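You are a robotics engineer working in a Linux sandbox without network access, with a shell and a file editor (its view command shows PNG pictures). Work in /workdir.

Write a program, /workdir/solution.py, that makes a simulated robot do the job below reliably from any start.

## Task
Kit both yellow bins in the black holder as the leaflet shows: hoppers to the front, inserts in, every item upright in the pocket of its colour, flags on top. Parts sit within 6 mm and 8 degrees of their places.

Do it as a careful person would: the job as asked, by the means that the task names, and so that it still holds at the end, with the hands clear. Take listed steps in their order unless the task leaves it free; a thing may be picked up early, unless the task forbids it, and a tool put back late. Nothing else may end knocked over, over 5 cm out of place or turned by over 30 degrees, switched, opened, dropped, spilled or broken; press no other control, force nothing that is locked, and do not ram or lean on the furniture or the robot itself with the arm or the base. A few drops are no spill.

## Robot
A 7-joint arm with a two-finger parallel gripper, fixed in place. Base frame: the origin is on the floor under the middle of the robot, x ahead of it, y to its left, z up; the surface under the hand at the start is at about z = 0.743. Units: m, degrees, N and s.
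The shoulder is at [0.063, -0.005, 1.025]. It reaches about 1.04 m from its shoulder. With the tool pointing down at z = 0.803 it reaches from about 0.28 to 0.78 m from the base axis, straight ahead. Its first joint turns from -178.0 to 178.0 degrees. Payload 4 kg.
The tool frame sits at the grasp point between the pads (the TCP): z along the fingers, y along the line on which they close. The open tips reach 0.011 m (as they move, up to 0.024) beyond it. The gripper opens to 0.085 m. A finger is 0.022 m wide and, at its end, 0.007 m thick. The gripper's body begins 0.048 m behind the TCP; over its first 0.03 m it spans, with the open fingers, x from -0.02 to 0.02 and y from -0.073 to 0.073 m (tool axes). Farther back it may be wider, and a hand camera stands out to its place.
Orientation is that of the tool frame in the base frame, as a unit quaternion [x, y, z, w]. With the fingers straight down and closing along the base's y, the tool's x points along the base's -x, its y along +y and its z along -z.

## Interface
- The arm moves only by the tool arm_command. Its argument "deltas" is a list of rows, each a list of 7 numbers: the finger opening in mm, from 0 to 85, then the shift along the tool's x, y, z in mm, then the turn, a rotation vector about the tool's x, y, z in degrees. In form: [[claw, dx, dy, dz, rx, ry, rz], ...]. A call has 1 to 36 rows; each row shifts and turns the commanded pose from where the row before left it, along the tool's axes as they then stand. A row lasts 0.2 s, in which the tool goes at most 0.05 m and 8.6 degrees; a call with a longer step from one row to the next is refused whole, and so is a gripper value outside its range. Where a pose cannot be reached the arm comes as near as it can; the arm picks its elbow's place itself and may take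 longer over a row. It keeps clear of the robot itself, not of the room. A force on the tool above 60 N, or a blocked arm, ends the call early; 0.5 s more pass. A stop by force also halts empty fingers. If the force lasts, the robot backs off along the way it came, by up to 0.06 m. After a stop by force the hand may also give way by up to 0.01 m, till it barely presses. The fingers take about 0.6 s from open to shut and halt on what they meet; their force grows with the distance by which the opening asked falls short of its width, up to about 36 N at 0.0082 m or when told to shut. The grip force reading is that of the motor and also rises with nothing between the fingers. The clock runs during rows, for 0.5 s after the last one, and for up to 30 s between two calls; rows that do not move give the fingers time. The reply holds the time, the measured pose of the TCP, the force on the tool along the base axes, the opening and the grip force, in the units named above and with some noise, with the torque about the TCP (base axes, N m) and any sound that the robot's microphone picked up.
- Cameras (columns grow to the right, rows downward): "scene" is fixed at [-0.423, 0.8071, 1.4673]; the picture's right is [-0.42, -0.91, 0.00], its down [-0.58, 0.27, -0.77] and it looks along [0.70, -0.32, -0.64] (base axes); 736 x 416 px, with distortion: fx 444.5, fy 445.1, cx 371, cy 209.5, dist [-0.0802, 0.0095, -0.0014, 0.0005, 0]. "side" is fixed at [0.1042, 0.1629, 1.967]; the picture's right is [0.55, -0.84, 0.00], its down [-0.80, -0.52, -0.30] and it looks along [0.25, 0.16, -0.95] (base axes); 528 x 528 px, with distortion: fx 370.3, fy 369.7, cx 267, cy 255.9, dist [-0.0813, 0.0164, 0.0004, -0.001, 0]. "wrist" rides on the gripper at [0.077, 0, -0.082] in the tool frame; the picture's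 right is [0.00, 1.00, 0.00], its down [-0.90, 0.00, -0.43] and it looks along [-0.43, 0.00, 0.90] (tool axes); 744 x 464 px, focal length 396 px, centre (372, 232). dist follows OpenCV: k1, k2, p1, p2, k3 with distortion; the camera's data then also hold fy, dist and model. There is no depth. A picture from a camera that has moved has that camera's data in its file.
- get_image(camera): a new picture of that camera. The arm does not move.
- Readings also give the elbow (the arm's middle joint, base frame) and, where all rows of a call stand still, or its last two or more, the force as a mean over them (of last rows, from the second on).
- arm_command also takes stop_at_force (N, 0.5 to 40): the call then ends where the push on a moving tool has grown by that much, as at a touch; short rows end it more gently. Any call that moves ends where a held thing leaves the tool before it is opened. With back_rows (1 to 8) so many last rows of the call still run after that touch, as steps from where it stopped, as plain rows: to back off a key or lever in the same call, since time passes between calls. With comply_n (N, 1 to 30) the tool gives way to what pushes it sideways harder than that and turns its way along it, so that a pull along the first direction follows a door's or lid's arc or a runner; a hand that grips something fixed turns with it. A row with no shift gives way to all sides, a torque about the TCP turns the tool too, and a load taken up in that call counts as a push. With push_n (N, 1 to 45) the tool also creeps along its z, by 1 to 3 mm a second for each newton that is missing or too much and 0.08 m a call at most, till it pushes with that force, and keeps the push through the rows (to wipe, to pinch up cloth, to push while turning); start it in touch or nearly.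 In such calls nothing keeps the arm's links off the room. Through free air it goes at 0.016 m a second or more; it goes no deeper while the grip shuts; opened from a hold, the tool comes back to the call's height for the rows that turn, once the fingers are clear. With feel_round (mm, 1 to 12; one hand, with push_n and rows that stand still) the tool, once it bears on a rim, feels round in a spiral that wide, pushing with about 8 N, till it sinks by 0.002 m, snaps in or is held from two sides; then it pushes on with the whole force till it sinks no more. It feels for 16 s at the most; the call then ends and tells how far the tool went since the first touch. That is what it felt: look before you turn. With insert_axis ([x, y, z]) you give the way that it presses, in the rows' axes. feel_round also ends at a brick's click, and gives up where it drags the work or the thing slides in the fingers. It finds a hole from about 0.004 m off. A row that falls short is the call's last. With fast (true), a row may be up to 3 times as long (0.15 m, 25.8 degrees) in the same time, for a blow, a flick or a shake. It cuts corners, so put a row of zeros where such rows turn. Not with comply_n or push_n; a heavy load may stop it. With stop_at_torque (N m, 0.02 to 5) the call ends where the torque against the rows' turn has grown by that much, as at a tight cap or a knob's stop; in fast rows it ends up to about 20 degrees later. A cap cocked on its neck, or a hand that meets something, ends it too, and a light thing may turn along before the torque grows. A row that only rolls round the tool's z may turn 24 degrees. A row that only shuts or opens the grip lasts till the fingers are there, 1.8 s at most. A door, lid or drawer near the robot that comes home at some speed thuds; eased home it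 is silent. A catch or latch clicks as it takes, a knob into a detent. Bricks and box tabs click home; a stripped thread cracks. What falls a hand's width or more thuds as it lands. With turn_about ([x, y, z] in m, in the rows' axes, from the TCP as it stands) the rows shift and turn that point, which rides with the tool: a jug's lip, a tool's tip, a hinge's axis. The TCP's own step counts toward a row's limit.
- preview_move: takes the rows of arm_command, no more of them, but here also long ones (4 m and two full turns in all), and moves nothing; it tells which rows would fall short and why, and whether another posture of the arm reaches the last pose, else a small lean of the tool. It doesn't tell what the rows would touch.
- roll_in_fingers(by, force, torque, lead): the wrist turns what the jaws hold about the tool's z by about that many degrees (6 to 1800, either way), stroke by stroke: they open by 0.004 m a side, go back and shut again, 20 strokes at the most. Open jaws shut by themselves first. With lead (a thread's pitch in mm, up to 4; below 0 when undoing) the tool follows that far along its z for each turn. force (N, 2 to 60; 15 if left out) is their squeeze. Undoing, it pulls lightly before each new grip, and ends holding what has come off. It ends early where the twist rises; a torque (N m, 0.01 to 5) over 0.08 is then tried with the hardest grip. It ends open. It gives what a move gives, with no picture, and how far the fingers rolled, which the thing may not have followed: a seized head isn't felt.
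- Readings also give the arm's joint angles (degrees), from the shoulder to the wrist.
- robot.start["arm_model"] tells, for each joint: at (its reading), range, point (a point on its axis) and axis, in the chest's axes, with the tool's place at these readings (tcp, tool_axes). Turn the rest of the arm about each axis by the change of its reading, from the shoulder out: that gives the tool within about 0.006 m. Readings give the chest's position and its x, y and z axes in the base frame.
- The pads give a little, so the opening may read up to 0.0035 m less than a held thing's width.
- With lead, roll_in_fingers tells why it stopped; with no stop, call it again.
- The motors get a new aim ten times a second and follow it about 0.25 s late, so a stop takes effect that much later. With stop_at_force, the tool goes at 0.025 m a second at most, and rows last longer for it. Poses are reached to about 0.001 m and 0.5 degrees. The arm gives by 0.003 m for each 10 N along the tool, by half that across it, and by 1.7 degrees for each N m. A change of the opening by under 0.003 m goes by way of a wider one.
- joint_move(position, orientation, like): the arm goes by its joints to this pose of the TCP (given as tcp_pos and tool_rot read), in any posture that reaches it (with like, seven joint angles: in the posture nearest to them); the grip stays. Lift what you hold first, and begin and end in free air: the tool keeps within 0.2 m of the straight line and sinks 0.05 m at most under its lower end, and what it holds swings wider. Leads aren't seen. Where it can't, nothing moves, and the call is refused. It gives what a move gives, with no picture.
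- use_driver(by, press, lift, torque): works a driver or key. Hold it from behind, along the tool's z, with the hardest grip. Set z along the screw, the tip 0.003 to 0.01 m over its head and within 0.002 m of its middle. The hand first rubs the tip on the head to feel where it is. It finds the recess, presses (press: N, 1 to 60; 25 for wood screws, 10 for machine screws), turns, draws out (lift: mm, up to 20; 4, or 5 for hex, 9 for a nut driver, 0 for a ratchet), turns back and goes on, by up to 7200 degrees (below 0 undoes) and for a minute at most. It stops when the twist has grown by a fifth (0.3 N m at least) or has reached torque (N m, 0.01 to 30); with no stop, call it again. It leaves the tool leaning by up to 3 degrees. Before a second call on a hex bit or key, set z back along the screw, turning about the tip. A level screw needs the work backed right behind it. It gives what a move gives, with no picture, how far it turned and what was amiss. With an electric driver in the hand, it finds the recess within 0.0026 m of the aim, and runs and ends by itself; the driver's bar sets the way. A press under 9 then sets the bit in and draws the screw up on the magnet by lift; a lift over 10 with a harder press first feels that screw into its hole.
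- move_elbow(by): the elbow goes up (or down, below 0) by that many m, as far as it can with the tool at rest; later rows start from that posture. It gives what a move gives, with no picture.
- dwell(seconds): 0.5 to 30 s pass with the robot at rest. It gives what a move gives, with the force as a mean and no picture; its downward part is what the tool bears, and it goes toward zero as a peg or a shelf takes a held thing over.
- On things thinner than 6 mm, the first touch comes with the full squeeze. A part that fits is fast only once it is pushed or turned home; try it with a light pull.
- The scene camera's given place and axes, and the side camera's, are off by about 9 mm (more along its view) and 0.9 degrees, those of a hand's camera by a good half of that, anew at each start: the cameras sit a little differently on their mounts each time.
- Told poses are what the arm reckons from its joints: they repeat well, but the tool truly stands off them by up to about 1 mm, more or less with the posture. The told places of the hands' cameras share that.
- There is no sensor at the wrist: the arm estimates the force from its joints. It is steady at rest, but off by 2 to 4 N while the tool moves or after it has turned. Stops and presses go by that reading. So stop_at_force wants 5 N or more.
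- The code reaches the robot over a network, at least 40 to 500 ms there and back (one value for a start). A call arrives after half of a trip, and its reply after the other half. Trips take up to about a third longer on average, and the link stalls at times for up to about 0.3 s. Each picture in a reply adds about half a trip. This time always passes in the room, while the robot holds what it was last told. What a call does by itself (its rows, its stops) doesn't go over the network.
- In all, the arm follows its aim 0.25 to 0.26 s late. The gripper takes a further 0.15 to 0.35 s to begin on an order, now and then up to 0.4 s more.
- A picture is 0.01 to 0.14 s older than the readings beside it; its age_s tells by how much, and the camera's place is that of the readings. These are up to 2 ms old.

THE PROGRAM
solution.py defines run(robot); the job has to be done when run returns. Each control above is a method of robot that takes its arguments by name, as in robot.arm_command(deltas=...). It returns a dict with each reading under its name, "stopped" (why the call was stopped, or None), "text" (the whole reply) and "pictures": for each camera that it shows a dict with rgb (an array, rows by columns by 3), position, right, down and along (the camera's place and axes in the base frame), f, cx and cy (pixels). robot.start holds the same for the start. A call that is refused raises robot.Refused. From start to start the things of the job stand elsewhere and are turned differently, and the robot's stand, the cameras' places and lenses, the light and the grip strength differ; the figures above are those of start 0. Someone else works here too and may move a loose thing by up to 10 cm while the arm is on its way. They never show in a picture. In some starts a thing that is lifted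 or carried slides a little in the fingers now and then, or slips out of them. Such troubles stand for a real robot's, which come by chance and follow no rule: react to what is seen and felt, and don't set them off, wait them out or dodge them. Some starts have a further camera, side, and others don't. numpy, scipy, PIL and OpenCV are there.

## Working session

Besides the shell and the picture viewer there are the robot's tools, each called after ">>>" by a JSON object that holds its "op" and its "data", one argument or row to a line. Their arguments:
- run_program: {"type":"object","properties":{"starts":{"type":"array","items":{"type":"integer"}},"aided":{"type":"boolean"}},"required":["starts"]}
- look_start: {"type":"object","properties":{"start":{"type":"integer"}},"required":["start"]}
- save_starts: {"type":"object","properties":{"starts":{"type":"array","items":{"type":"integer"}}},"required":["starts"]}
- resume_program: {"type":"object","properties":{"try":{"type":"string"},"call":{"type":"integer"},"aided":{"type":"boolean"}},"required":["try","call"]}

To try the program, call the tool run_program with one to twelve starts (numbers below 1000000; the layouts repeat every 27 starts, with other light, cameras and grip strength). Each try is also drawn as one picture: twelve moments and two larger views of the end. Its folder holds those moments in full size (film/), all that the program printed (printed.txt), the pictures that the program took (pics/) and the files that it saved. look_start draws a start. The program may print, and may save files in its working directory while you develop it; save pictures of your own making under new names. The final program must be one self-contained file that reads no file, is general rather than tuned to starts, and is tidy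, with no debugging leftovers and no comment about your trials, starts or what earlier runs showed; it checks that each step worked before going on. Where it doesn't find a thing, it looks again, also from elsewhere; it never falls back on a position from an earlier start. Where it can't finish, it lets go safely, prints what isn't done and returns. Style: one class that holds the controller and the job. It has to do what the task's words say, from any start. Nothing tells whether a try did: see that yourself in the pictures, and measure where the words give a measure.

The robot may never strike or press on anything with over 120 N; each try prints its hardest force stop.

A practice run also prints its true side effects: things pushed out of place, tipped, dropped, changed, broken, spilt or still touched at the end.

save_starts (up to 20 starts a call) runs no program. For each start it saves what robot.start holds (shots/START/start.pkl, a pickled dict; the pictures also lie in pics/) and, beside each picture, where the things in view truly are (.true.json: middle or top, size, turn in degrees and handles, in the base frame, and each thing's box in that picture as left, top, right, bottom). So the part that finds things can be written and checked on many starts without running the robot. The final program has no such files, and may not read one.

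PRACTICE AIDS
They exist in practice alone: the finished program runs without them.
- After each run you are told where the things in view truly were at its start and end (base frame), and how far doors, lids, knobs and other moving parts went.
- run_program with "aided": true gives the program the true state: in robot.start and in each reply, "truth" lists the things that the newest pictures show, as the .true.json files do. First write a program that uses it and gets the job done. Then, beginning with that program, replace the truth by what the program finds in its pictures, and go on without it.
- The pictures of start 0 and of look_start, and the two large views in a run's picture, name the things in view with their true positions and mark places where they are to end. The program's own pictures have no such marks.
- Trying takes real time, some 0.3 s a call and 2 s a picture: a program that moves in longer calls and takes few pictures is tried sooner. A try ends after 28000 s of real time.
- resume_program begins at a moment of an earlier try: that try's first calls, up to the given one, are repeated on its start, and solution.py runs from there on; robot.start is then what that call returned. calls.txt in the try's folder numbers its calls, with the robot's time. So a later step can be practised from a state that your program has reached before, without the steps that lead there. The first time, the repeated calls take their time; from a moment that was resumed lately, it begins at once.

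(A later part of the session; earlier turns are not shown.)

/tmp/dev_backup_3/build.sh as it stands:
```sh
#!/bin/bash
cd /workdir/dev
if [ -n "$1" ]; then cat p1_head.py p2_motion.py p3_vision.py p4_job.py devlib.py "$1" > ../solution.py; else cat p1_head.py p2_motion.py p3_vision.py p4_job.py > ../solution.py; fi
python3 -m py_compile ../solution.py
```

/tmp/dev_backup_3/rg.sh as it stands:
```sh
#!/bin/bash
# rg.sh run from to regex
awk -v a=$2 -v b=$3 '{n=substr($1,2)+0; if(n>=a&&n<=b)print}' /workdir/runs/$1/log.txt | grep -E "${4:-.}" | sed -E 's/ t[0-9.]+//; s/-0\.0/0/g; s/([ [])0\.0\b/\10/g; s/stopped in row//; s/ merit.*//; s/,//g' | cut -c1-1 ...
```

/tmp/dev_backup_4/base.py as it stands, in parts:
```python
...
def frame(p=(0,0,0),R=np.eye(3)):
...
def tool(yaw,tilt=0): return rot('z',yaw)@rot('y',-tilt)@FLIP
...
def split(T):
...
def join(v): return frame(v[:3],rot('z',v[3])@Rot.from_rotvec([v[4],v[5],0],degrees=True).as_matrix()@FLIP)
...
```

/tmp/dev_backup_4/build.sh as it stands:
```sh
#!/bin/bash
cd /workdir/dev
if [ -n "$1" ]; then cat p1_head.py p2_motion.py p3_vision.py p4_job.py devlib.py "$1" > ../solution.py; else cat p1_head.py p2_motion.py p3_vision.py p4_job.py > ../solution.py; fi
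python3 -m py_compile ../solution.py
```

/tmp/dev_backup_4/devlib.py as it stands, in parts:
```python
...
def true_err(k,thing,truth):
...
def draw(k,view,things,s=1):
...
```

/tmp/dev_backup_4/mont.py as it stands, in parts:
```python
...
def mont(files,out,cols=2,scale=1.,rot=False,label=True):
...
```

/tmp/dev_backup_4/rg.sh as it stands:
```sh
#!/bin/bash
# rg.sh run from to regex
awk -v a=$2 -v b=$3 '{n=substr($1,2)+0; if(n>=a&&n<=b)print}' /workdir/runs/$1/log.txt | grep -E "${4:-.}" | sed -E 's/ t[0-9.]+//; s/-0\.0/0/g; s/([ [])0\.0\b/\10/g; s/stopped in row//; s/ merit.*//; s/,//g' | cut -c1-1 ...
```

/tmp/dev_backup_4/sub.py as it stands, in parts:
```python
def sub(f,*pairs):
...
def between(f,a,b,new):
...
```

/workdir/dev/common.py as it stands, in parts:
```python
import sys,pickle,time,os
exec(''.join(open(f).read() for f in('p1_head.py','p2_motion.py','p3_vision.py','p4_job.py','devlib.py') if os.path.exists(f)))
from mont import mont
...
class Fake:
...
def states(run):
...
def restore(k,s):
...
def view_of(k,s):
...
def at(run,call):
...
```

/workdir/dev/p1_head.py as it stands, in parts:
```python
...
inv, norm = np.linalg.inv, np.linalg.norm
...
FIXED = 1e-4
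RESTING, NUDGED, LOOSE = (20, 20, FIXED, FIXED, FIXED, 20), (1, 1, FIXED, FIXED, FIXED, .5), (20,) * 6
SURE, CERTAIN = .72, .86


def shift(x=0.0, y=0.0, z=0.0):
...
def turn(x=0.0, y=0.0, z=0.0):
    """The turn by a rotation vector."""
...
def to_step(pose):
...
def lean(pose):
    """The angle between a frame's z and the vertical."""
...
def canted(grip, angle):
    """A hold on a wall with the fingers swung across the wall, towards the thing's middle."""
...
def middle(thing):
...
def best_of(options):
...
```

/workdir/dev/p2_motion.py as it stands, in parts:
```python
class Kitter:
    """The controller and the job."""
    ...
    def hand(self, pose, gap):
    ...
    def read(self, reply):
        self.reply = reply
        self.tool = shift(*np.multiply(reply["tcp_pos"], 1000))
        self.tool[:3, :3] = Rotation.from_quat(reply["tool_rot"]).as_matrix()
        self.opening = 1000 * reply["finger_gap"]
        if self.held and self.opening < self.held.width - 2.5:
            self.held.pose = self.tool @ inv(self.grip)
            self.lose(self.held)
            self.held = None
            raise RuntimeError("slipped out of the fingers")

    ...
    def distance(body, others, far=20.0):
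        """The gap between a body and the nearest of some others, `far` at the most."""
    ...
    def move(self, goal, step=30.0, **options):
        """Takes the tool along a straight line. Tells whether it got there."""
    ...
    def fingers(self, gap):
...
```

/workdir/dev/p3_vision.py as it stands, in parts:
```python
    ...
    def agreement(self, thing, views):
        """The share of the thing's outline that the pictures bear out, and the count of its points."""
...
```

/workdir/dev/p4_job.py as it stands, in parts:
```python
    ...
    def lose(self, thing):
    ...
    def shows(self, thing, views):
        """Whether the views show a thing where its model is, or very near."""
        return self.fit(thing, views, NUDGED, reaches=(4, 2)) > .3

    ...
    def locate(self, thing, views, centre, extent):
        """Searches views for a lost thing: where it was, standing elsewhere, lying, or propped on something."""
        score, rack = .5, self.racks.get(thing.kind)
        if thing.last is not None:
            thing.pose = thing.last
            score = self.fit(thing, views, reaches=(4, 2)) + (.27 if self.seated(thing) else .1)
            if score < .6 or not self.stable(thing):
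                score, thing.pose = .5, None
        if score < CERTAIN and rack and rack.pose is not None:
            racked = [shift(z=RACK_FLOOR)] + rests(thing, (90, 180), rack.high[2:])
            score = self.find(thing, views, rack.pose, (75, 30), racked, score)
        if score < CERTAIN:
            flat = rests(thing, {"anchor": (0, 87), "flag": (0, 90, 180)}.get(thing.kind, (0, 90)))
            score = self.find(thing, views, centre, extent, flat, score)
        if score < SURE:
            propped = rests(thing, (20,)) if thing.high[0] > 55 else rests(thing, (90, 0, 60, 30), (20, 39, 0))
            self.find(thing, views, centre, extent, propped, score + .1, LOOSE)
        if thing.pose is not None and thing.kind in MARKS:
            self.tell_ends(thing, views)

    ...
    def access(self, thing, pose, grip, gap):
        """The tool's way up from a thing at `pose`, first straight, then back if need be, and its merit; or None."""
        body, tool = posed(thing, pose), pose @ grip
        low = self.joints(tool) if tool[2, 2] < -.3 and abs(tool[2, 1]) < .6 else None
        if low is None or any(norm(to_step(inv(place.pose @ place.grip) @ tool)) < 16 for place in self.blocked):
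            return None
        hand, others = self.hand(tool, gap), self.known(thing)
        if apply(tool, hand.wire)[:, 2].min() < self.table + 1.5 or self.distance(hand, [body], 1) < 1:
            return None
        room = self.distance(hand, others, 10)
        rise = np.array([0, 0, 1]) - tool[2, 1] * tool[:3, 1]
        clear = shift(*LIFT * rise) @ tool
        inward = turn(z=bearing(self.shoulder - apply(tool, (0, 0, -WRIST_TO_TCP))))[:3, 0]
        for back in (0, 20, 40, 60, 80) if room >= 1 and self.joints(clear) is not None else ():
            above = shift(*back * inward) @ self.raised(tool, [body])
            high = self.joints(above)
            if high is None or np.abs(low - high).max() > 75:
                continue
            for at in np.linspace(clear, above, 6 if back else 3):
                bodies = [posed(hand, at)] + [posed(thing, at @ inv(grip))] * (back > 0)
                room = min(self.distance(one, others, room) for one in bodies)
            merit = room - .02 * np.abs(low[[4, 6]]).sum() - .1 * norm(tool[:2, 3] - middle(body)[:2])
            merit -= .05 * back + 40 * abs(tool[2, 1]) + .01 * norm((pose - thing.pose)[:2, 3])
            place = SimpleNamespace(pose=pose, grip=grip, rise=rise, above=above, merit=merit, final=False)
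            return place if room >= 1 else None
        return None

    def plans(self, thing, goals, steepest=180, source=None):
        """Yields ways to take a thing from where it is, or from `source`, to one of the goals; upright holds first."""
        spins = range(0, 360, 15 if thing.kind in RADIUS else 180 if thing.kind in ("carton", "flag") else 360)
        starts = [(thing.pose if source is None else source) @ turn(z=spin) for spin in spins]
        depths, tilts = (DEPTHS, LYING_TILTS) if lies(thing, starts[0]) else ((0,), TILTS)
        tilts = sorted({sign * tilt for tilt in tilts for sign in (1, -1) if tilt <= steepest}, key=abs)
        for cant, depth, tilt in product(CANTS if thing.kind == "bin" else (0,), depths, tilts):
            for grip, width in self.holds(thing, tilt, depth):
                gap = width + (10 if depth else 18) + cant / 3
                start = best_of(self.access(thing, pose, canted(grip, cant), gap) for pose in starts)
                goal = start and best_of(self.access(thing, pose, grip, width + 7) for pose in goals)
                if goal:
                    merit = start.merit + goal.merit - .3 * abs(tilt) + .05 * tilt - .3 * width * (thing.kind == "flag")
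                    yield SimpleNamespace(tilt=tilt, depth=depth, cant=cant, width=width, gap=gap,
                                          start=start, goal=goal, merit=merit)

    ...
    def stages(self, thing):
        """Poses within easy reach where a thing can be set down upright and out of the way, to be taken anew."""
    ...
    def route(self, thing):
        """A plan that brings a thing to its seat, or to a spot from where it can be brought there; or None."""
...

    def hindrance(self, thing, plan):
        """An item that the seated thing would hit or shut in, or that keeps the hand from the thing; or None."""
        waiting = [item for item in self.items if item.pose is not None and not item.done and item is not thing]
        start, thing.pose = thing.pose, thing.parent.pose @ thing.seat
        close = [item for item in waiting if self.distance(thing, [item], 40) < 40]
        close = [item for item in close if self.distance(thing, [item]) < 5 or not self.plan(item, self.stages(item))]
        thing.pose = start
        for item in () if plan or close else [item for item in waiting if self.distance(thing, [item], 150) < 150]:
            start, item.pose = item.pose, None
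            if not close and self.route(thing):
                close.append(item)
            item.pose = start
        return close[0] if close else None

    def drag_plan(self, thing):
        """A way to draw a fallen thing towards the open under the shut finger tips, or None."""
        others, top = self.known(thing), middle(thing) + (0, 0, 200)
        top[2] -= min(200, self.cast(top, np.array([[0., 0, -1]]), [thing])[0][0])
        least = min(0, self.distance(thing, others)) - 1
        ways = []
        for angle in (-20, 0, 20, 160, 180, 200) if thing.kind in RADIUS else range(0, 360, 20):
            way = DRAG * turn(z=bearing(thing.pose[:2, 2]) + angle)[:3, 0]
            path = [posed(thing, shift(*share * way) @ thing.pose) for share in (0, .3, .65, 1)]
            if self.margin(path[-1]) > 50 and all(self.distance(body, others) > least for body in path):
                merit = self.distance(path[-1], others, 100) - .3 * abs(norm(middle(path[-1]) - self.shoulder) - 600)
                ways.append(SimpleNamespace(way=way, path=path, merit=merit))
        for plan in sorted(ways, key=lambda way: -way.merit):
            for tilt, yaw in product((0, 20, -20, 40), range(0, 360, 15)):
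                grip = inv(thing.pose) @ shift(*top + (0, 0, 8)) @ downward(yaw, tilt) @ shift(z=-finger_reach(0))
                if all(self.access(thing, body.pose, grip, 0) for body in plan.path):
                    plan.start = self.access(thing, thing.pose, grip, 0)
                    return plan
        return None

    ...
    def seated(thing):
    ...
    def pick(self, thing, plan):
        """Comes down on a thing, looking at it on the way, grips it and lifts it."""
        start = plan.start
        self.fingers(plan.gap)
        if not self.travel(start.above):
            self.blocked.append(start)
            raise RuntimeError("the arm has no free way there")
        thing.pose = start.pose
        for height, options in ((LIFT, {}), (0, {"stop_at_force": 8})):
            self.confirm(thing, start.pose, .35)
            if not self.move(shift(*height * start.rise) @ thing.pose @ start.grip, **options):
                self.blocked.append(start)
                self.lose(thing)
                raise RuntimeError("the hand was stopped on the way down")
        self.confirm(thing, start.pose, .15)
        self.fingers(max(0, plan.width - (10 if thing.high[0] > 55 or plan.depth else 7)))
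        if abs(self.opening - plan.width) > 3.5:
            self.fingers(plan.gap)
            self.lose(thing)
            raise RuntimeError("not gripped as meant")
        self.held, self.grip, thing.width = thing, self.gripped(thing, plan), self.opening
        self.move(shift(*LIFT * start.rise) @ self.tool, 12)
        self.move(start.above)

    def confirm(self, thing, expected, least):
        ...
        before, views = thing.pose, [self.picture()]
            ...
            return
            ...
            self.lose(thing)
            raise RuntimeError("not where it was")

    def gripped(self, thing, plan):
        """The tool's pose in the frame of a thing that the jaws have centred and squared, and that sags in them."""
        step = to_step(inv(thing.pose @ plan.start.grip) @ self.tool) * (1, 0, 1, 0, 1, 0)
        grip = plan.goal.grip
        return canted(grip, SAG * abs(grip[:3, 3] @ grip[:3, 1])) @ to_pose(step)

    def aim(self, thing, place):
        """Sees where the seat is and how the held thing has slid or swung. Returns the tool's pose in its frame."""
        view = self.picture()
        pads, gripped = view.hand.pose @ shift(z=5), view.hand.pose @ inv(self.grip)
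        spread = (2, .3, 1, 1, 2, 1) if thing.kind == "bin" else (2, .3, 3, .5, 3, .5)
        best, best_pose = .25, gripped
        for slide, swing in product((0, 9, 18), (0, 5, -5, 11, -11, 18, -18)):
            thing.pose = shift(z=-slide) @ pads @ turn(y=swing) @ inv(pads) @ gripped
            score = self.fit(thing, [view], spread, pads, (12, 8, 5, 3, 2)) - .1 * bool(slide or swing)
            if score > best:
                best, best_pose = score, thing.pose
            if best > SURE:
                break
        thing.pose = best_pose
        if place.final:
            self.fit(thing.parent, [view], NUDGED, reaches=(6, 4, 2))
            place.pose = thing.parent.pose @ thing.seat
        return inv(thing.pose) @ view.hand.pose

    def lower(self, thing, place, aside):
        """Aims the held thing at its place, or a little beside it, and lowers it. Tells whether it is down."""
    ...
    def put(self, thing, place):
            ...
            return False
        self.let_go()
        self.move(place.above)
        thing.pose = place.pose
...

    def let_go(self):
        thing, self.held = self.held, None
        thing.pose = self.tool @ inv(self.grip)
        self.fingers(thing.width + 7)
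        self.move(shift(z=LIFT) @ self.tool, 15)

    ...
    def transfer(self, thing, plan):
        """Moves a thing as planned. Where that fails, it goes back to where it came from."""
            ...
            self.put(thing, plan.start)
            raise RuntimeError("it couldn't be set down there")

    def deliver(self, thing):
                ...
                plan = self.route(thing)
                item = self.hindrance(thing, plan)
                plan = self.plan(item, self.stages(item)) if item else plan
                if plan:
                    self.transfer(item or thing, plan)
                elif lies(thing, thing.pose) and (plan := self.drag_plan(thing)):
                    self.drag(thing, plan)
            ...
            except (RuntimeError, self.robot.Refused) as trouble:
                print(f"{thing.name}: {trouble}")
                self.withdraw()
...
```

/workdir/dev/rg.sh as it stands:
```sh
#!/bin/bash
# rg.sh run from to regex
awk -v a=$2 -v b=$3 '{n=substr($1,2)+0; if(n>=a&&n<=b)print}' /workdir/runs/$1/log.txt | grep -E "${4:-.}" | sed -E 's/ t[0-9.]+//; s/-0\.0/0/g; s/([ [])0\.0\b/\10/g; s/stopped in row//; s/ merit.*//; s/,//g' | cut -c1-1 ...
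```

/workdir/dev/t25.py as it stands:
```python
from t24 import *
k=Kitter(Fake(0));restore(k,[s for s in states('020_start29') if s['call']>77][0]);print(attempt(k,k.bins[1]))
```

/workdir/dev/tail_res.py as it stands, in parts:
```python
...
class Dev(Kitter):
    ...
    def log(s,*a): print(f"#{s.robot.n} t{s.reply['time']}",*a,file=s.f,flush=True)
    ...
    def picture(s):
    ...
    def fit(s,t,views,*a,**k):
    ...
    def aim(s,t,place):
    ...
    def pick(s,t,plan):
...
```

View /workdir/dev/m.png

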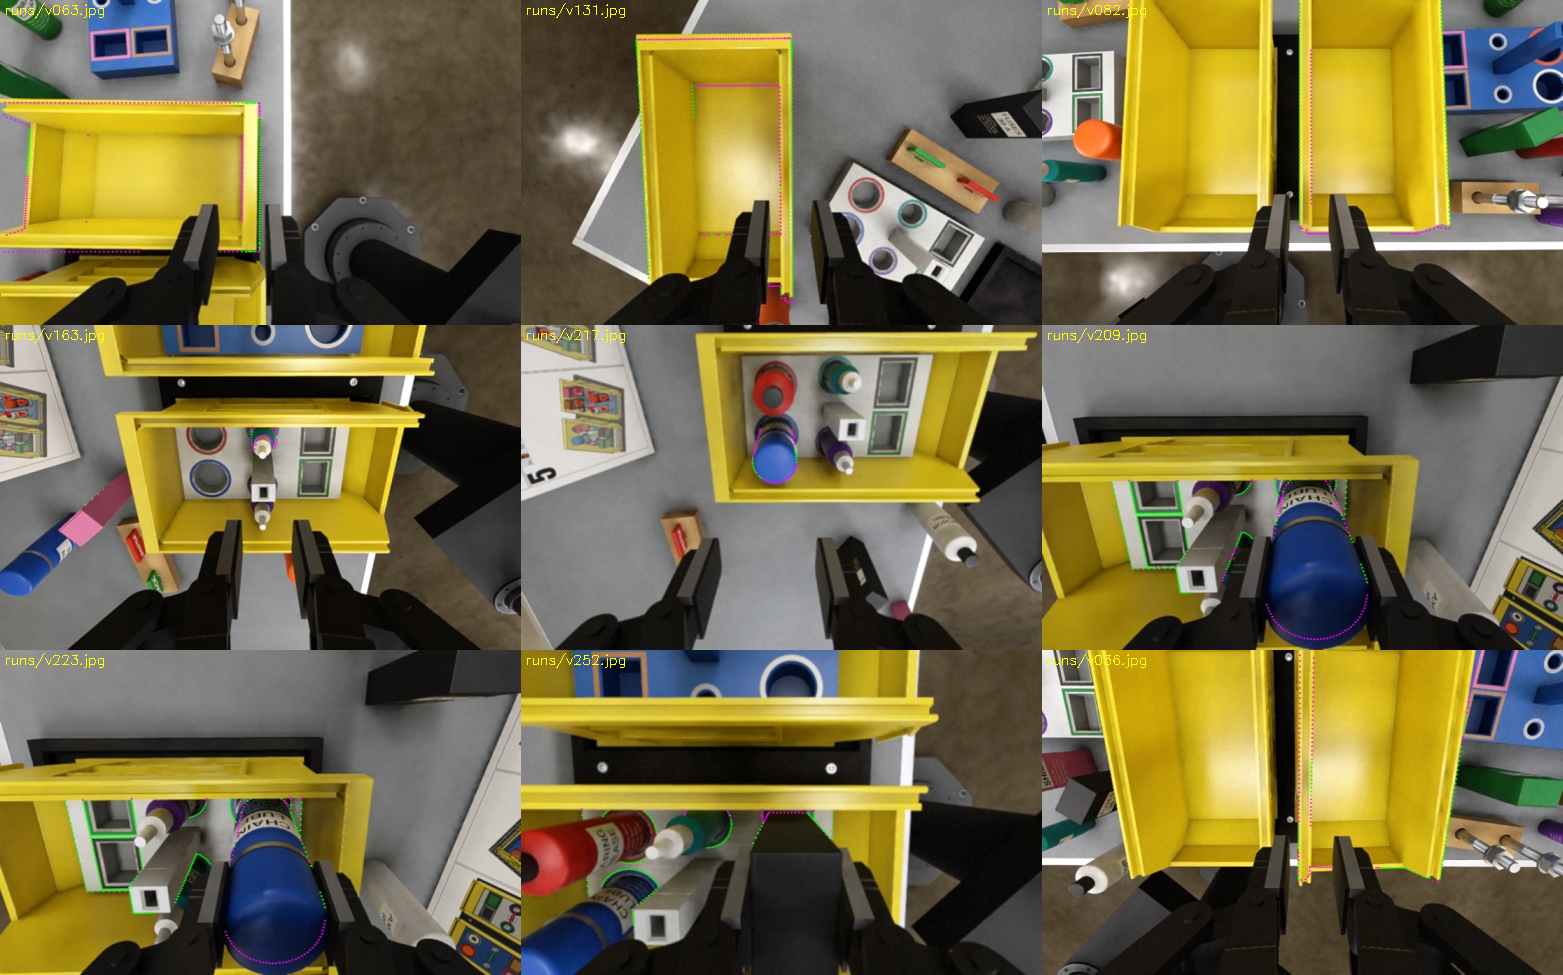

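```bash
cd /workdir/dev && ./rg.sh 020_start16 181 204 | cut -c1-150; grep -c "move lower False" ../runs/01[5]*/log.txt ../runs/020*/log.txt; grep -E "move lower False" ../runs/015*/log.txt ../runs/020_start{14,16,20,29,38}/log.txt | awk '{s=$0; sub(/.*force \[/,"",s); split(s,a," "); if (a[3]>8) print}' | cut -c1-130
```

```text
#181 fit put red cartridge 0.72 moved [-1.0 0.4 0 0 0 0] err [0.6 -0.1 1.0 0 0 0]
#181 PICK blue can tilt 10 at [ 1. -0.] w 39 depth 0 z 118 lean 0 final True
#182 fingers 57 57.3 0 
#184 fit confirm blue can 0.76 moved [1.1 0.2 0 0 0 -1.0] err [-0.5 -1.1 0.4 0 0 0]
#185 move pick True  [0.9 0.3 0.2 -0.3 0 0] F [1.2 -1.5 0.5] 57.0
#186 fit confirm blue can 0.87 moved [0 -0.3 0 0 0 -0.9] err [-0.7 -1.0 0.4 0 0 0]
#187 move pick True  [0 0.3 -0.4 0 0.5 0.1] F [-1.0 0 0.1] 57.0
#188 fit confirm blue can 0.87 moved [-0.6 0 0 0 0 1.5] err [-0.3 -0.6 0.4 0 0 0]
#189 fingers 32 38.4 15.2 
#190 move pick True  [-0.1 0 0.3 0.1 -0.1 -0.1] F [-1.0 -2.4 -0.7] 38.4
#191 move pick True  [0.1 -0.2 -0.3 0.1 0 0.1] F [-1.7 -0.9 -1.4] 38.4
#193 aim blue can 0.87 moved [3.4 0 0.2 0 -2.2 0] err [0.5 -1.2 1.1 0 2.8 1.0]
#194 move lower True  [-0.3 0.3 -0.5 0.4 0.1 -0.2] F [0.4 -2.3 0.4] 38.4
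#195 aim blue can 0.85 moved [-0.6 -0.1 0.2 0 -0.2 0] err [-0.4 -0.3 0.2 0 2.1 2.0]
#196 move lower True  [-0.3 -0.5 0.3 -0.3 -0.1 -0.2] F [-0.8 1.4 -1.1] 38.4
#197 move lower False  7: force [1.5 -0.7 25.5 -0.2 -0.1 -0.2] F [-0.9 -2.3 -2.1] 38.4
#198 move put True  [-0.9 0.1 0.5 -0.1 0 -0.1] F [0 -0.7 -2.7] 38.4
#199 move put True  [0.5 0.2 0 0.3 0.2 0.4] F [-1.1 -0.1 -1.7] 38.4
#200 aim blue can 0.77 moved [0.1 0.2 2.7 0 -0.2 0] err [1.2 -1.5 1.0 0 0.5 3.0]
#201 move lower True  [0.2 -0.4 -0.3 0 -0.1 0] F [0.3 -1.0 -1.1] 38.4
#202 aim blue can 0.86 moved [-1.7 -0.1 2.4 -0.1 1.0 0] err [0.7 -0.7 0.1 0 1.0 3.0]
#203 move lower True  [-0.6 0.5 -0.4 0 -0.1 0] F [0.3 0.6 -1.0] 38.4
#204 move lower False  6: force [0.3 0.4 26.1 0 -0.1 -0.1] F [-0.2 1.1 -0.8] 38.4
../runs/015_start13/log.txt:0
../runs/015_start21/log.txt:1
../runs/015_start3/log.txt:0
../runs/015_start4/log.txt:0
../runs/015_start6/log.txt:17
../runs/015_start8/log.txt:0
../runs/020_start14/log.txt:0
../runs/020_start16/log.txt:4
../runs/020_start19/log.txt:148
../runs/020_start20/log.txt:0
../runs/020_start29/log.txt:0
../runs/020_start38/log.txt:1
../runs/015_start6/log.txt:#56 t155.3 move lower False stopped in row 9: force [0.5 1.4 8.5 -0.0 0.1 -0.0] F [1.9, -0.3, 0.1] 11.8
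../runs/015_start6/log.txt:#77 t193.6 move lower False stopped in row 9: force [4.2 -3.2 9.1 0.2 0.3 0.3] F [1.6, 0.0, -0.4] 11.8
../runs/015_start6/log.txt:#84 t205.8 move lower False stopped in row 7: force [-0.9 -0.2 17.2 0.2 0.7 0.2] F [-2.0, -0.5, -2.3] 1
../runs/015_start6/log.txt:#99 t235.8 move lower False  [-0.3 1.2 7.3 -0.0 0.2 0.0] F [1.7, 0.4, 6.0] 11.8
../runs/015_start6/log.txt:#106 t248.6 move lower False  [0.0 0.8 7.0 0.2 0.2 0.0] F [-1.5, 1.6, 6.0] 11.8
../runs/015_start6/log.txt:#113 t261.4 move lower False  [0.1 1.2 7.2 0.0 -0.0 -0.2] F [-0.5, -4.0, 6.5] 11.8
../runs/015_start6/log.txt:#120 t274.3 move lower False  [-0.0 0.9 7.2 0.2 0.2 0.1] F [0.4, -1.0, 7.2] 11.8
../runs/015_start6/log.txt:#127 t287.1 move lower False  [0.4 0.8 6.9 0.1 0.1 -0.4] F [-0.6, -1.6, 6.0] 11.8
../runs/015_start6/log.txt:#364 t753.9 move lower False stopped in row 7: force [-0.0 0.6 25.4 -0.1 0.1 -0.1] F [-0.7, 0.2, -0.4] 
../runs/015_start6/log.txt:#371 t765.2 move lower False stopped in row 6: force [0.4 0.4 24.7 -0.1 -0.1 -0.1] F [-0.2, -0.4, 0.6] 
../runs/015_start6/log.txt:#378 t776.6 move lower False stopped in row 7: force [-0.4 0.4 24.9 -0.1 -0.0 -0.1] F [0.2, 0.3, 1.9] 2
../runs/015_start6/log.txt:#385 t787.9 move lower False stopped in row 6: force [-0.5 0.4 24.3 0.0 0.1 -0.0] F [-3.1, -1.5, -0.1] 
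../runs/015_start6/log.txt:#392 t799.2 move lower False stopped in row 6: force [-0.7 0.3 24.7 -0.1 0.1 -0.1] F [-0.9, -0.3, 1.3] 
../runs/015_start6/log.txt:#399 t810.4 move lower False stopped in row 6: force [-0.2 0.9 27.0 0.1 -0.1 -0.1] F [-1.0, 0.6, -0.5] 
../runs/020_start16/log.txt:#197 t408.8 move lower False stopped in row 7: force [1.5 -0.7 25.5 -0.2 -0.1 -0.2] F [-0.9, -2.3, -2.
../runs/020_start16/log.txt:#204 t420.5 move lower False stopped in row 6: force [0.3 0.4 26.1 -0.0 -0.1 -0.1] F [-0.2, 1.1, -0.8]
../runs/020_start16/log.txt:#211 t434.6 move lower False stopped in row 7: force [1.5 -0.5 23.2 0.3 -0.3 -0.0] F [0.7, -0.6, 1.1] 
../runs/020_start16/log.txt:#218 t448.3 move lower False stopped in row 8: force [1.1 -0.4 22.5 -0.3 0.0 0.0] F [-1.2, -1.3, 0.5] 
../runs/020_start38/log.txt:#388 t909.1 move lower False stopped in row 8: force [-0.2 -0.3 17.7 -0.1 0.1 -0.3] F [-0.6, -3.5, 0.1
```

```bash
cd /workdir/dev && cat > t26.py <<'E'
from common import *
F=[]
for a in sys.argv[1:]:
    run,c=a.split(':');k,v,s=at(run,int(c));t=k.held;k.picture=lambda:v
    g=k.aim(t,SimpleNamespace(final=True));print(a,to_step(k.grip@inv(g)).round(1),k.agreement(t,[v]),true_err(k,t,s['truth']))
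    im=draw(k,v,[t,t.parent],2)[230:,400:1100];F.append(f'/tmp/c{len(F)}.png');cv2.imwrite(F[-1],im)
os.system('python3 mont.py 3 0.8 n '+' '.join(F))
E
python3 t26.py 020_start16:193 020_start16:195 020_start16:200 020_start16:202 020_start16:207 020_start16:214
```

```text
020_start16:193 [ 3.4 -0.   0.2 -0.  -2.2 -0. ] (np.float64(0.865979381443299), 92) [0.5, -1.2, 1.1, 0.0, 2.8, 1.0]
020_start16:195 [-0.6 -0.1  0.2 -0.  -0.2  0. ] (np.float64(0.8494623655913979), 88) [-0.4, -0.3, 0.2, 0.0, 2.1, 2.0]
020_start16:200 [ 0.1  0.2  2.7  0.  -0.2 -0. ] (np.float64(0.7692307692307693), 86) [1.2, -1.5, 1.0, 0.0, 0.5, 3.0]
020_start16:202 [-1.7 -0.1  2.4 -0.1  1.   0. ] (np.float64(0.8617021276595744), 89) [0.7, -0.7, 0.1, 0.0, 1.0, 3.0]
020_start16:207 [-8.4 -1.1  0.5 -0.5  4.1  0. ] (np.float64(0.6666666666666666), 88) [-1.2, 0.5, -3.0, 0.0, 4.2, 5.0]
020_start16:214 [-2.8  0.6 -0.2  0.3  1.3 -0. ] (np.float64(0.5681818181818182), 83) [1.9, -1.0, -3.6, 0.0, 0.8, 6.0]
```

View /workdir/dev/m.png

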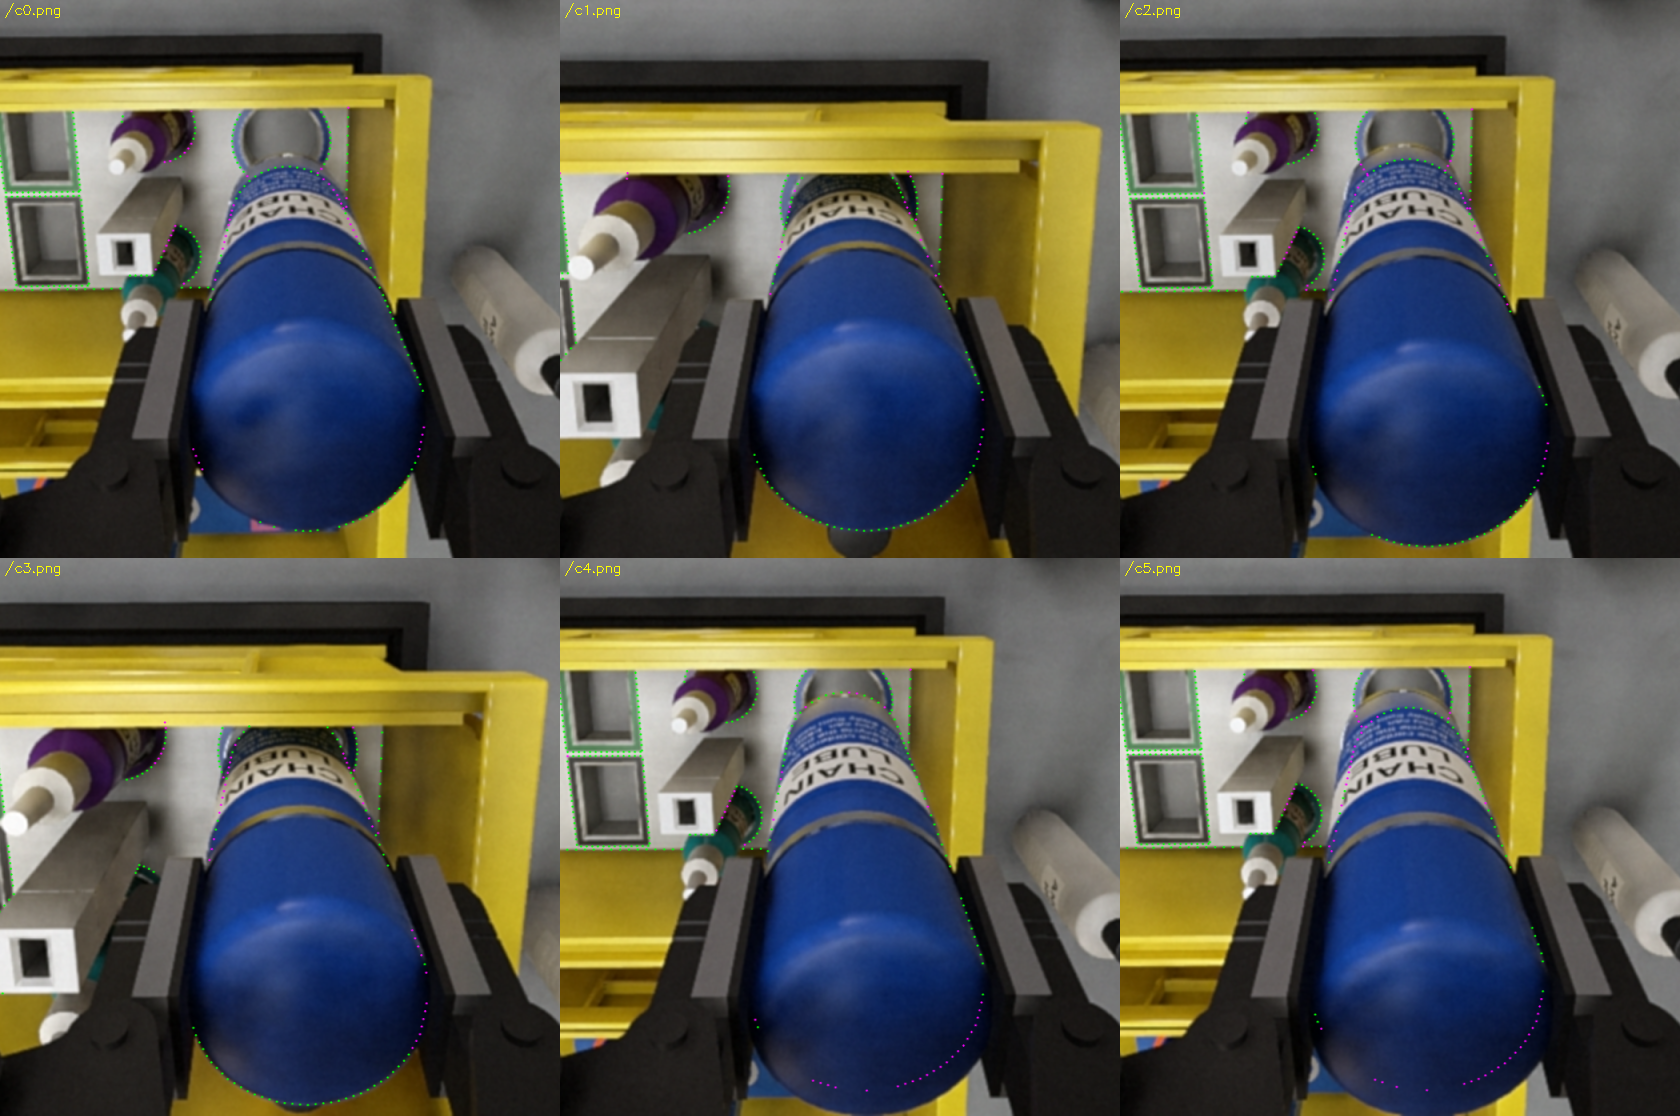

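```bash
cd /workdir/dev && python3 - <<'E'
import glob,re,collections,numpy as np
n=0
for f in sorted(glob.glob('../runs/01[3-9]*/log.txt')+glob.glob('../runs/020*/log.txt')):
    if 'start19' in f: continue
    A=[];pick=None
    def flush():
        global n
        if len(A)>=2 and 'lean 90' not in pick and 'lean 87' not in pick and 'bin' not in pick:
            n+=1
            a,b=A[:2]
            if max(abs(a[3][0]),abs(a[3][1]),abs(b[3][0]),abs(b[3][1]))>2 or abs(a[3][2])>2 : print(f[8:-8].replace('_start','s'),a[0],a[1],'t',pick.split()[6],'|',a[2],a[3][:3],a[4][-2:],'|',b[2],b[3][:3],b[4][-2:],len(A))
    for l in open(f):
        if ' PICK ' in l: flush();A=[];pick=l
        m=re.match(r'#(\d+) \S+ (?:fit )?aim (\w+ \w+) ([\d.]+) moved \[(.*?)\] err (?:\[(.*?)\])?',l)
        if m and m[2] in pick and not (A and A[-1][0]==m[1]): A.append((m[1],m[2],m[3],[float(x) for x in m[4].split()],[float(x) for x in (m[5] or '').split()]))
    flush()
print(n)
E
```

```text
013s0 409 red flag t 0 | 0.87 [0.0, 2.6, 0.3] [2.5, 0.0] | 0.88 [-0.0, 0.9, 0.3] [1.3, 2.0] 2
013s2 118 purple bottle t 0 | 0.96 [1.1, 0.5, 0.5] [0.3, 0.0] | 0.93 [2.2, -0.0, -0.2] [1.1, 0.0] 2
013s2 137 teal bottle t 0 | 0.95 [0.8, 0.1, -3.3] [0.2, 0.0] | 0.93 [1.4, 0.1, 0.5] [0.6, 0.0] 2
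013s2 293 orange can t 45 | 0.82 [-0.8, -0.1, -3.2] [] | 0.83 [0.1, -0.0, -0.4] [] 2
013s2 407 red flag t 0 | 0.9 [-0.1, 3.1, 1.0] [2.5, 0.0] | 0.83 [0.0, 0.9, 0.2] [1.3, 3.0] 2
013s3 479 red flag t 10 | 0.9 [0.0, 3.0, 0.9] [3.5, 0.0] | 0.91 [-0.0, -0.4, -0.2] [0.6, 3.0] 2
015s13 149 purple bottle t 0 | 0.93 [0.5, 0.2, 0.0] [0.4, 0.0] | 0.93 [2.5, -0.1, 0.1] [1.5, 0.0] 2
015s21 115 blue insert t 10 | 0.99 [-0.5, 0.0, -3.9] [0.6, 0.0] | 0.99 [0.0, 0.0, -0.0] [0.2, 0.0] 2
015s6 360 black carton t 45 | 0.91 [-1.7, -0.0, -2.7] [0.7, 4.0] | 0.89 [0.4, -0.0, 0.2] [0.3, 4.0] 14
015s8 252 black carton t 30 | 0.92 [0.0, 0.0, -1.3] [0.3, 0.0] | 0.75 [5.6, -0.0, 0.2] [3.0, 0.0] 2
017s1 73 white insert t 0 | 0.99 [-0.0, -0.1, -6.2] [0.5, 0.0] | 0.99 [-0.0, -0.1, -0.1] [0.2, 0.0] 2
017s1 93 blue insert t 0 | 0.99 [0.2, 0.0, -6.1] [0.2, 0.0] | 0.99 [0.0, 0.0, 0.0] [0.2, 0.0] 2
017s1 133 teal bottle t 0 | 0.92 [2.7, -0.2, -0.1] [1.2, 0.0] | 0.92 [0.3, 0.1, 0.0] [0.7, 1.0] 2
017s1 373 green flag t 0 | 0.86 [-0.7, 0.2, 0.2] [] | 0.92 [2.2, 0.1, -2.2] [] 2
017s10 173 teal bottle t 0 | 0.92 [2.3, -0.2, -0.1] [1.2, 0.0] | 0.88 [-0.1, -0.1, -0.2] [0.4, 1.0] 2
017s5 816 blue can t 0 | 0.83 [0.5, -0.2, 3.9] [0.4, 180.0] | 0.82 [0.5, -0.1, 0.9] [0.2, 180.0] 2
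020s16 153 teal bottle t 0 | 0.91 [2.1, -0.5, 0.2] [1.4, 0.0] | 0.94 [2.4, -0.4, -0.0] [0.4, 2.0] 2
020s16 193 blue can t 10 | 0.87 [3.4, -0.0, 0.2] [2.8, 1.0] | 0.85 [-0.6, -0.1, 0.2] [2.1, 2.0] 10
020s20 170 teal bottle t 0 | 0.95 [0.6, 0.2, 0.6] [0.3, 0.0] | 0.91 [2.3, 0.5, 0.2] [1.3, 0.0] 2
020s20 290 steel anchor t 0 | 0.95 [-0.2, 0.9, -0.0] [0.4, 1.0] | 0.91 [-2.4, 0.9, 0.3] [1.2, 1.0] 2
020s20 330 orange can t 0 | 0.9 [2.3, 0.6, 0.1] [] | 0.84 [2.4, 0.6, 0.1] [] 2
020s38 244 black carton t 20 | 0.92 [-0.4, 0.2, -1.4] [0.3, 0.0] | 0.72 [2.6, 0.1, -1.1] [1.3, 0.0] 2
437
```

```bash
cd /workdir/dev && cat /tmp/a.txt | grep -v "^2 "; cat > t27.py <<'E'
from common import *
import re
D=[]
for run in sys.argv[1:]:
    S={s['call']:s for s in states(run)};k=Kitter(Fake(0))
    for c in sorted({int(m[1]) for l in open(f'../runs/{run}/log.txt') if (m:=re.match(r'#(\d+) \S+ aim ',l))}):
        s=S[c];restore(k,s);v=view_of(k,s);t=k.held
        if t.kind=='bin': continue
        pads,g=v.hand.pose@shift(z=5),v.hand.pose@inv(k.grip);R=[]
        for sw in (FIXED,3):
            t.pose=g;sc=k.fit(t,[v],(2,.3,3,.5,sw,.5),pads,(12,8,5,3,2));R.append((sc,t.pose,true_err(k,t,s['truth'])))
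        d=norm((R[0][1]-R[1][1])[:2,3]);D.append(d)
        if d>1.5: print(run[:3]+'s'+run[9:],c,t.name,'d %.1f'%d,'stiff %.2f loose %.2f'%(R[0][0],R[1][0]),'lean',round(lean(R[0][1]),1),round(lean(R[1][1]),1),'true',R[0][2] and R[0][2][-1],(inv(g)@R[0][1])[:3,3].round(1))
print(len(D))
E
python3 t27.py 020_start{14,16,20,29,38} 019_start{5,9,12,17}
```

```text
16 2 at [229. 590.] r 614 axis 62 ['NONE white cartridge']
16 2 at [243. 590.] r 618 axis 63 ['NONE white cartridge']
16 2 at [234. 611.] r 635 axis 62 ['NONE white cartridge']
16 2 at [230. 619.] r 642 axis 61 ['NONE white cartridge']
020s16 153 teal bottle d 1.8 stiff 0.95 loose 0.91 lean 0.3 1.4 true 0.0 [ 0.3 -0.6  0.5]
020s16 155 teal bottle d 2.0 stiff 0.94 loose 0.94 lean 1.3 0.4 true 2.0 [ 0.4 -0.4  0.6]
020s16 193 blue can d 4.2 stiff 0.93 loose 0.87 lean 0.6 2.8 true 1.0 [-0.8 -0.1  0.1]
020s16 214 blue can d 2.2 stiff 0.38 loose 0.57 lean 0.5 0.8 true 6.0 [-0.6  0.4 -0.5]
020s16 216 blue can d 3.8 stiff 0.44 loose 0.50 lean 1.3 0.7 true 5.0 [-0.4  0.2 -0.9]
020s16 223 blue can d 4.7 stiff 0.45 loose 0.46 lean 3.9 1.7 true 2.0 [-0.2 -0.  -0.2]
020s20 172 teal bottle d 1.5 stiff 0.91 loose 0.91 lean 0.3 1.3 true 0.0 [0.8 0.4 0.7]
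020s20 292 steel anchor d 2.0 stiff 0.92 loose 0.91 lean 0.4 1.2 true 1.0 [-0.4  0.9  0.3]
020s29 127 purple bottle d 1.5 stiff 0.94 loose 0.94 lean 0.5 1.5 true 0.0 [ 0.3 -0.1  0.4]
020s38 246 black carton d 2.9 stiff 0.86 loose 0.72 lean 0.3 1.3 true 0.0 [-0.4  0.2 -1.3]
019s5 167 blue can d 2.9 stiff 0.93 loose 0.96 lean 0.6 0.9 true 1.0 [ 0.3 -0.1  1. ]
019s5 169 blue can d 2.9 stiff 0.91 loose 0.96 lean 1.0 0.4 true 1.0 [ 0.3 -0.1  1. ]
019s17 202 steel anchor d 1.6 stiff 0.59 loose 0.58 lean 36.7 37.4 true 35.0 [-1.9 -0.   0.1]
019s17 479 steel anchor d 1.6 stiff 0.89 loose 0.91 lean 0.3 1.2 true 1.0 [1.3 0.  1.1]
019s17 481 steel anchor d 1.7 stiff 0.87 loose 0.90 lean 0.8 0.5 true 1.0 [1.3 0.1 1. ]
019s17 486 steel anchor d 1.9 stiff 0.92 loose 0.91 lean 0.5 1.5 true 2.0 [1.4 0.2 1.2]
019s17 488 steel anchor d 2.1 stiff 0.90 loose 0.89 lean 1.0 0.3 true 0.0 [1.5 0.2 1.1]
019s17 493 steel anchor d 3.9 stiff 0.88 loose 0.89 lean 0.4 2.7 true 3.0 [ 2.2 -0.   1.9]
019s17 495 steel anchor d 4.2 stiff 0.88 loose 0.89 lean 2.2 0.5 true 1.0 [ 2.3 -0.1  1.8]
019s17 500 steel anchor d 4.9 stiff 0.80 loose 0.89 lean 0.1 2.6 true 3.0 [ 2.9 -0.1  1. ]
019s17 502 steel anchor d 4.9 stiff 0.87 loose 0.90 lean 2.4 0.8 true 1.0 [ 2.5 -0.1  2. ]
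253
```

```bash
cd /workdir/dev && cat > t28.py <<'E'
from common import *
import re
for run in sys.argv[1:]:
    S={s['call']:s for s in states(run)};k=Kitter(Fake(0))
    for c in sorted({int(m[1]) for l in open(f'../runs/{run}/log.txt') if (m:=re.match(r'#(\d+) \S+ fit (put|shows) yellow bin',l))}):
        s=S[c];restore(k,s);v=view_of(k,s);t=min([b for b in k.bins if b.pose is not None],key=lambda b:norm(middle(b)-k.tool[:3,3]))
        if not t.done: continue
        p=t.pose;sc=k.fit(t,[v],(5,5,5,3,3,3),reaches=(12,8,5,3,2));print(run,c,round(sc,2),to_step(inv(p)@t.pose).round(1),k.seated(t))
E
python3 t28.py 020_start{14,16,20,29,38} 019_start{5,9,12,17} 015_start{6,21} 021_start29
```

```text
020_start14 42 0.74 [ 0.1  1.  -0.3  0.1 -0.1  0.4] True
020_start14 62 0.76 [ 0.7  1.6  0.3  0.2 -0.2  0.1] True
020_start16 61 0.93 [0.3 0.3 0.1 0.2 0.1 0.1] True
020_start16 81 0.76 [-0.8  0.6  0.2  0.2 -0.   0.1] True
020_start20 77 0.73 [-0.1  0.2 -0.7 -0.2  0.4  0.1] True
020_start20 98 0.74 [ 0.3 -0.8 -0.9 -0.1 -0.1  0.1] True
020_start29 42 0.74 [ 0.1 -0.1 -0.7 -0.1  0.2  0.2] True
020_start38 42 0.75 [ 0.5  1.3 -0.7  0.1  0.1 -0.3] True
020_start38 82 0.74 [ 0.8  2.8 -0.3  0.1 -0.6 -0. ] True
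019_start5 44 0.74 [-1.1  1.1 -0.2  0.   0.4 -0.1] True
019_start5 70 0.82 [-1.1  1.   0.1  0.   0.   0.1] True
019_start9 44 0.76 [ 0.5  0.7 -0.1 -0.1  0.1  0.1] True
019_start9 64 0.66 [-0.6 -0.   0.7  0.2  0.2  0.1] True
019_start12 42 0.75 [-0.8  0.5 -0.1  0.1 -0.3  0.2] True
019_start12 63 0.94 [-1.5 -0.4 -0.   0.1 -0.2  0. ] True
019_start17 41 0.76 [-0.1  1.1 -0.2  0.1 -0.   0.2] True
019_start17 61 0.76 [ 0.9  1.5 -0.2  0.2 -0.3  0.1] True
015_start6 152 0.73 [-1.6  0.1 -0.5 -0.1  0.1  0.3] True
015_start6 192 0.7 [-1.6 -0.4  0.1 -0.   0.  -0.1] True
015_start21 43 0.91 [-0.   1.3 -0.4  0.  -0.1 -0. ] True
015_start21 83 0.93 [-1.   1.  -0.1  0.1 -0.  -0. ] True
021_start29 36 0.21 [-1.4 -0.8  0.3 -0.3 -0.8 -0.5] True
```

```bash
cd /workdir/dev && python3 - <<'E'
from sub import *
between('p4_job.py','    def aim(self','        if place.final:','''    def aim(self, thing, place):
        """Sees where the seat is and how the held thing has slid or swung. Returns the tool's pose in its frame."""
        view = self.picture()
        tool, pads = view.hand.pose, shift(z=5)
        best, best_pose = .25, tool @ inv(self.grip)
        for slide, swing in product(SLIDES, SWINGS):
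            if thing.kind == "bin":
                grip, spreads = canted(self.grip, swing), [HANGING]
            else:
                grip, spreads = self.grip @ pads @ turn(y=swing) @ inv(pads), [SLIDING, SWINGING]
            for spread in spreads:
                thing.pose = shift(z=-slide) @ tool @ inv(grip)
                score = self.fit(thing, [view], spread, tool @ pads, (12, 8, 5, 3, 2))
                score -= .1 * bool(slide or swing) + .02 * (spread is SWINGING)
                if score > best:
                    best, best_pose = score, thing.pose
            if best > SURE:
                break
        thing.pose = best_pose
''')
sub('p4_job.py',('return inv(thing.pose) @ view.hand.pose','return inv(thing.pose) @ tool'),
('''                gap = width + (10 if depth else 18) + cant / 3
                start = best_of(self.access(thing, pose, canted(grip, cant), gap) for pose in starts)
                goal = start and best_of(self.access(thing, pose, grip, width + 7) for pose in goals)
''','''                grip, gap = canted(grip, cant), width + (10 if depth else 18) + cant / 2
                start = best_of(self.access(thing, pose, grip, gap) for pose in starts)
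                goal = start and best_of(self.access(thing, pose, grip, width + 7 + cant / 2) for pose in goals)
'''),
('''SimpleNamespace(tilt=tilt, depth=depth, cant=cant, width=width, gap=gap,''','''SimpleNamespace(thing=thing, tilt=tilt, depth=depth, cant=cant, width=width,'''),
('grip=grip, rise=rise,','grip=grip, gap=gap, rise=rise,'),('plan.gap','start.gap'),
('''        step = to_step(inv(thing.pose @ plan.start.grip) @ self.tool) * (1, 0, 1, 0, 1, 0)
        grip = plan.goal.grip
''','''        step = to_step(inv(thing.pose @ grip) @ self.tool) * (1, 0, 1, 0, 1, 0)
'''),('def gripped(self, thing, plan)','def gripped(self, thing, grip)'),('self.gripped(thing, plan)','self.gripped(thing, start.grip)'),
('''        self.let_go()
        self.move(place.above)''','''        self.let_go(place.gap)
        self.move(place.above)'''),('def let_go(self):','def let_go(self, gap):'),('self.fingers(thing.width + 7)','self.fingers(gap)'),
('''                self.let_go()
''','''                self.let_go(thing.width + 7)
'''),
('reaches=(4, 2)) > .3','reaches=(4, 2)) > (.52 if thing.kind == "bin" else .3)'),
('''            score = self.fit(thing, views, reaches=(4, 2)) + (.27 if self.seated(thing) else .1)
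''','''            score = self.fit(thing, views, reaches=(4, 2)) + .1
            if self.seated(thing) and self.shows(thing, views):
                score = max(score, SURE)
'''))
between('p4_job.py','    def hindrance','    def drag_plan','''    def clearing(self, thing, plan):
        """A plan for an item that the seated thing would hit or shut in, or that keeps the hand from it; or None."""
        waiting = [item for item in self.items if item.pose is not None and not item.done and item is not thing]
        start, thing.pose = thing.pose, thing.parent.pose @ thing.seat
        close = [item for item in waiting if self.distance(thing, [item], 40) < 40]
        close = [item for item in close if self.distance(thing, [item]) < 5 or not self.plan(item, self.stages(item))]
        thing.pose = start
        for item in () if plan or close else [item for item in waiting if self.distance(thing, [item], 150) < 150]:
            start, item.pose = item.pose, None
            if self.route(thing):
                close.append(item)
            item.pose = start
        return next(filter(None, (self.plan(item, self.stages(item)) for item in close)), None)

''')
sub('p4_job.py',('''                item = self.hindrance(thing, plan)
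                plan = self.plan(item, self.stages(item)) if item else plan
                if plan:
                    self.transfer(item or thing, plan)
''','''                plan = self.clearing(thing, plan) or plan
                if plan:
                    self.transfer(plan.thing, plan)
'''),
('print(f"{thing.name}: {trouble}")','print(trouble)'),
('''            self.blocked.append(start)
            raise RuntimeError("the arm has no free way there")''','''            self.blocked.append(start)
            raise RuntimeError(f"{thing.name}: the arm has no free way there")'''),
('RuntimeError("the arm has no free way there")','RuntimeError(f"{thing.name}: the arm has no free way there")'),
('RuntimeError("the hand was stopped','RuntimeError(f"{thing.name}: the hand was stopped'),
('RuntimeError("not gripped','RuntimeError(f"{thing.name}: not gripped'),
('RuntimeError("not where','RuntimeError(f"{thing.name}: not where'),
('''RuntimeError("it couldn't be set''','''RuntimeError(f"{thing.name}: couldn't be set'''))
sub('p2_motion.py',('''            self.held.pose = self.tool @ inv(self.grip)
            self.lose(self.held)
            self.held = None
            raise RuntimeError("slipped out of the fingers")''','''            thing, self.held = self.held, None
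            thing.pose = self.tool @ inv(self.grip)
            self.lose(thing)
            raise RuntimeError(f"{thing.name}: slipped out of the fingers")'''))
sub('p1_head.py',('''SURE, CERTAIN = .72, .86
''','''SLIDING, SWINGING, HANGING = (2, .3, 3, .5, FIXED, .5), (2, .3, 3, .5, 3, .5), (2, .6, 1, 2, 2, 1)
# From where the fits of a held thing start.
SLIDES, SWINGS = (0, -5, 9, 18), (0, 5, -5, 11, -11, 18, -18)
# Shares of a thing's outline that the pictures bear out.
SURE, CERTAIN = .72, .86
'''))
for f in ('t10.py','t24.py'):
    s=open(f).read()
    import re
    s=re.sub(r"p=k.route\(t\);it=k.hindrance\(t,p\)\n\s+if it: p=k.plan\(it,k.stages\(it\)\)","p=k.route(t);p=k.clearing(t,p) or p;it=p and p.thing",s);open(f,'w').write(s)
E
python3 t25.py; python3 t26.py 021_start29:21 021_start29:23 021_start29:28 020_start16:193 020_start16:207 020_start16:214;  timeout 400 python3 t24.py "(0,1)" 4 2 6 > /tmp/a.txt & timeout 400 python3 t24.py "(0,1)" 4 7 19 > /tmp/b.txt; wait; cat /tmp/a.txt /tmp/b.txt
```

```text
(True, ['yellow bin20c20', '10'])
021_start29:21 [-38.7   0.6 -14.1   0.1  18.5   0. ] (np.float64(0.7094017094017094), 112) [432.7, -283.0, -148.0, 15.1, 0.4, 17.0]
021_start29:23 [-32.9  -0.1 -13.6  -0.2  15.9   0.1] (np.float64(0.6753246753246753), 72) [-0.6, 0.0, 106.3, 0.3, 17.5, 15.0]
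021_start29:28 [-33.3   0.1 -13.1  -0.1  16.    0.1] (np.float64(0.7706422018348624), 104) [-4.3, 5.8, -114.9, -0.1, 16.1, 7.0]
020_start16:193 [-0.8 -0.1  0.1 -0.1  0.   0. ] (np.float64(0.9340659340659341), 86) [-0.8, -0.0, 1.0, 0.0, 0.6, 1.0]
020_start16:207 [-9.6 -1.1  5.6 -0.6  5.   0. ] (np.float64(0.9047619047619048), 79) [-1.4, 0.7, 2.0, 0.0, 5.1, 5.0]
020_start16:214 [-9.6 -1.1  6.  -0.5  5.   0. ] (np.float64(0.8863636363636364), 83) [-0.5, 0.4, 2.4, 0.0, 4.6, 6.0]
bad 0 of 16
bad 0 of 16
```

```bash
cd /workdir/dev && python3 mkresume.py 020_start29 77 1 && ./build.sh tail_res.py
```

```text
(no output)
```

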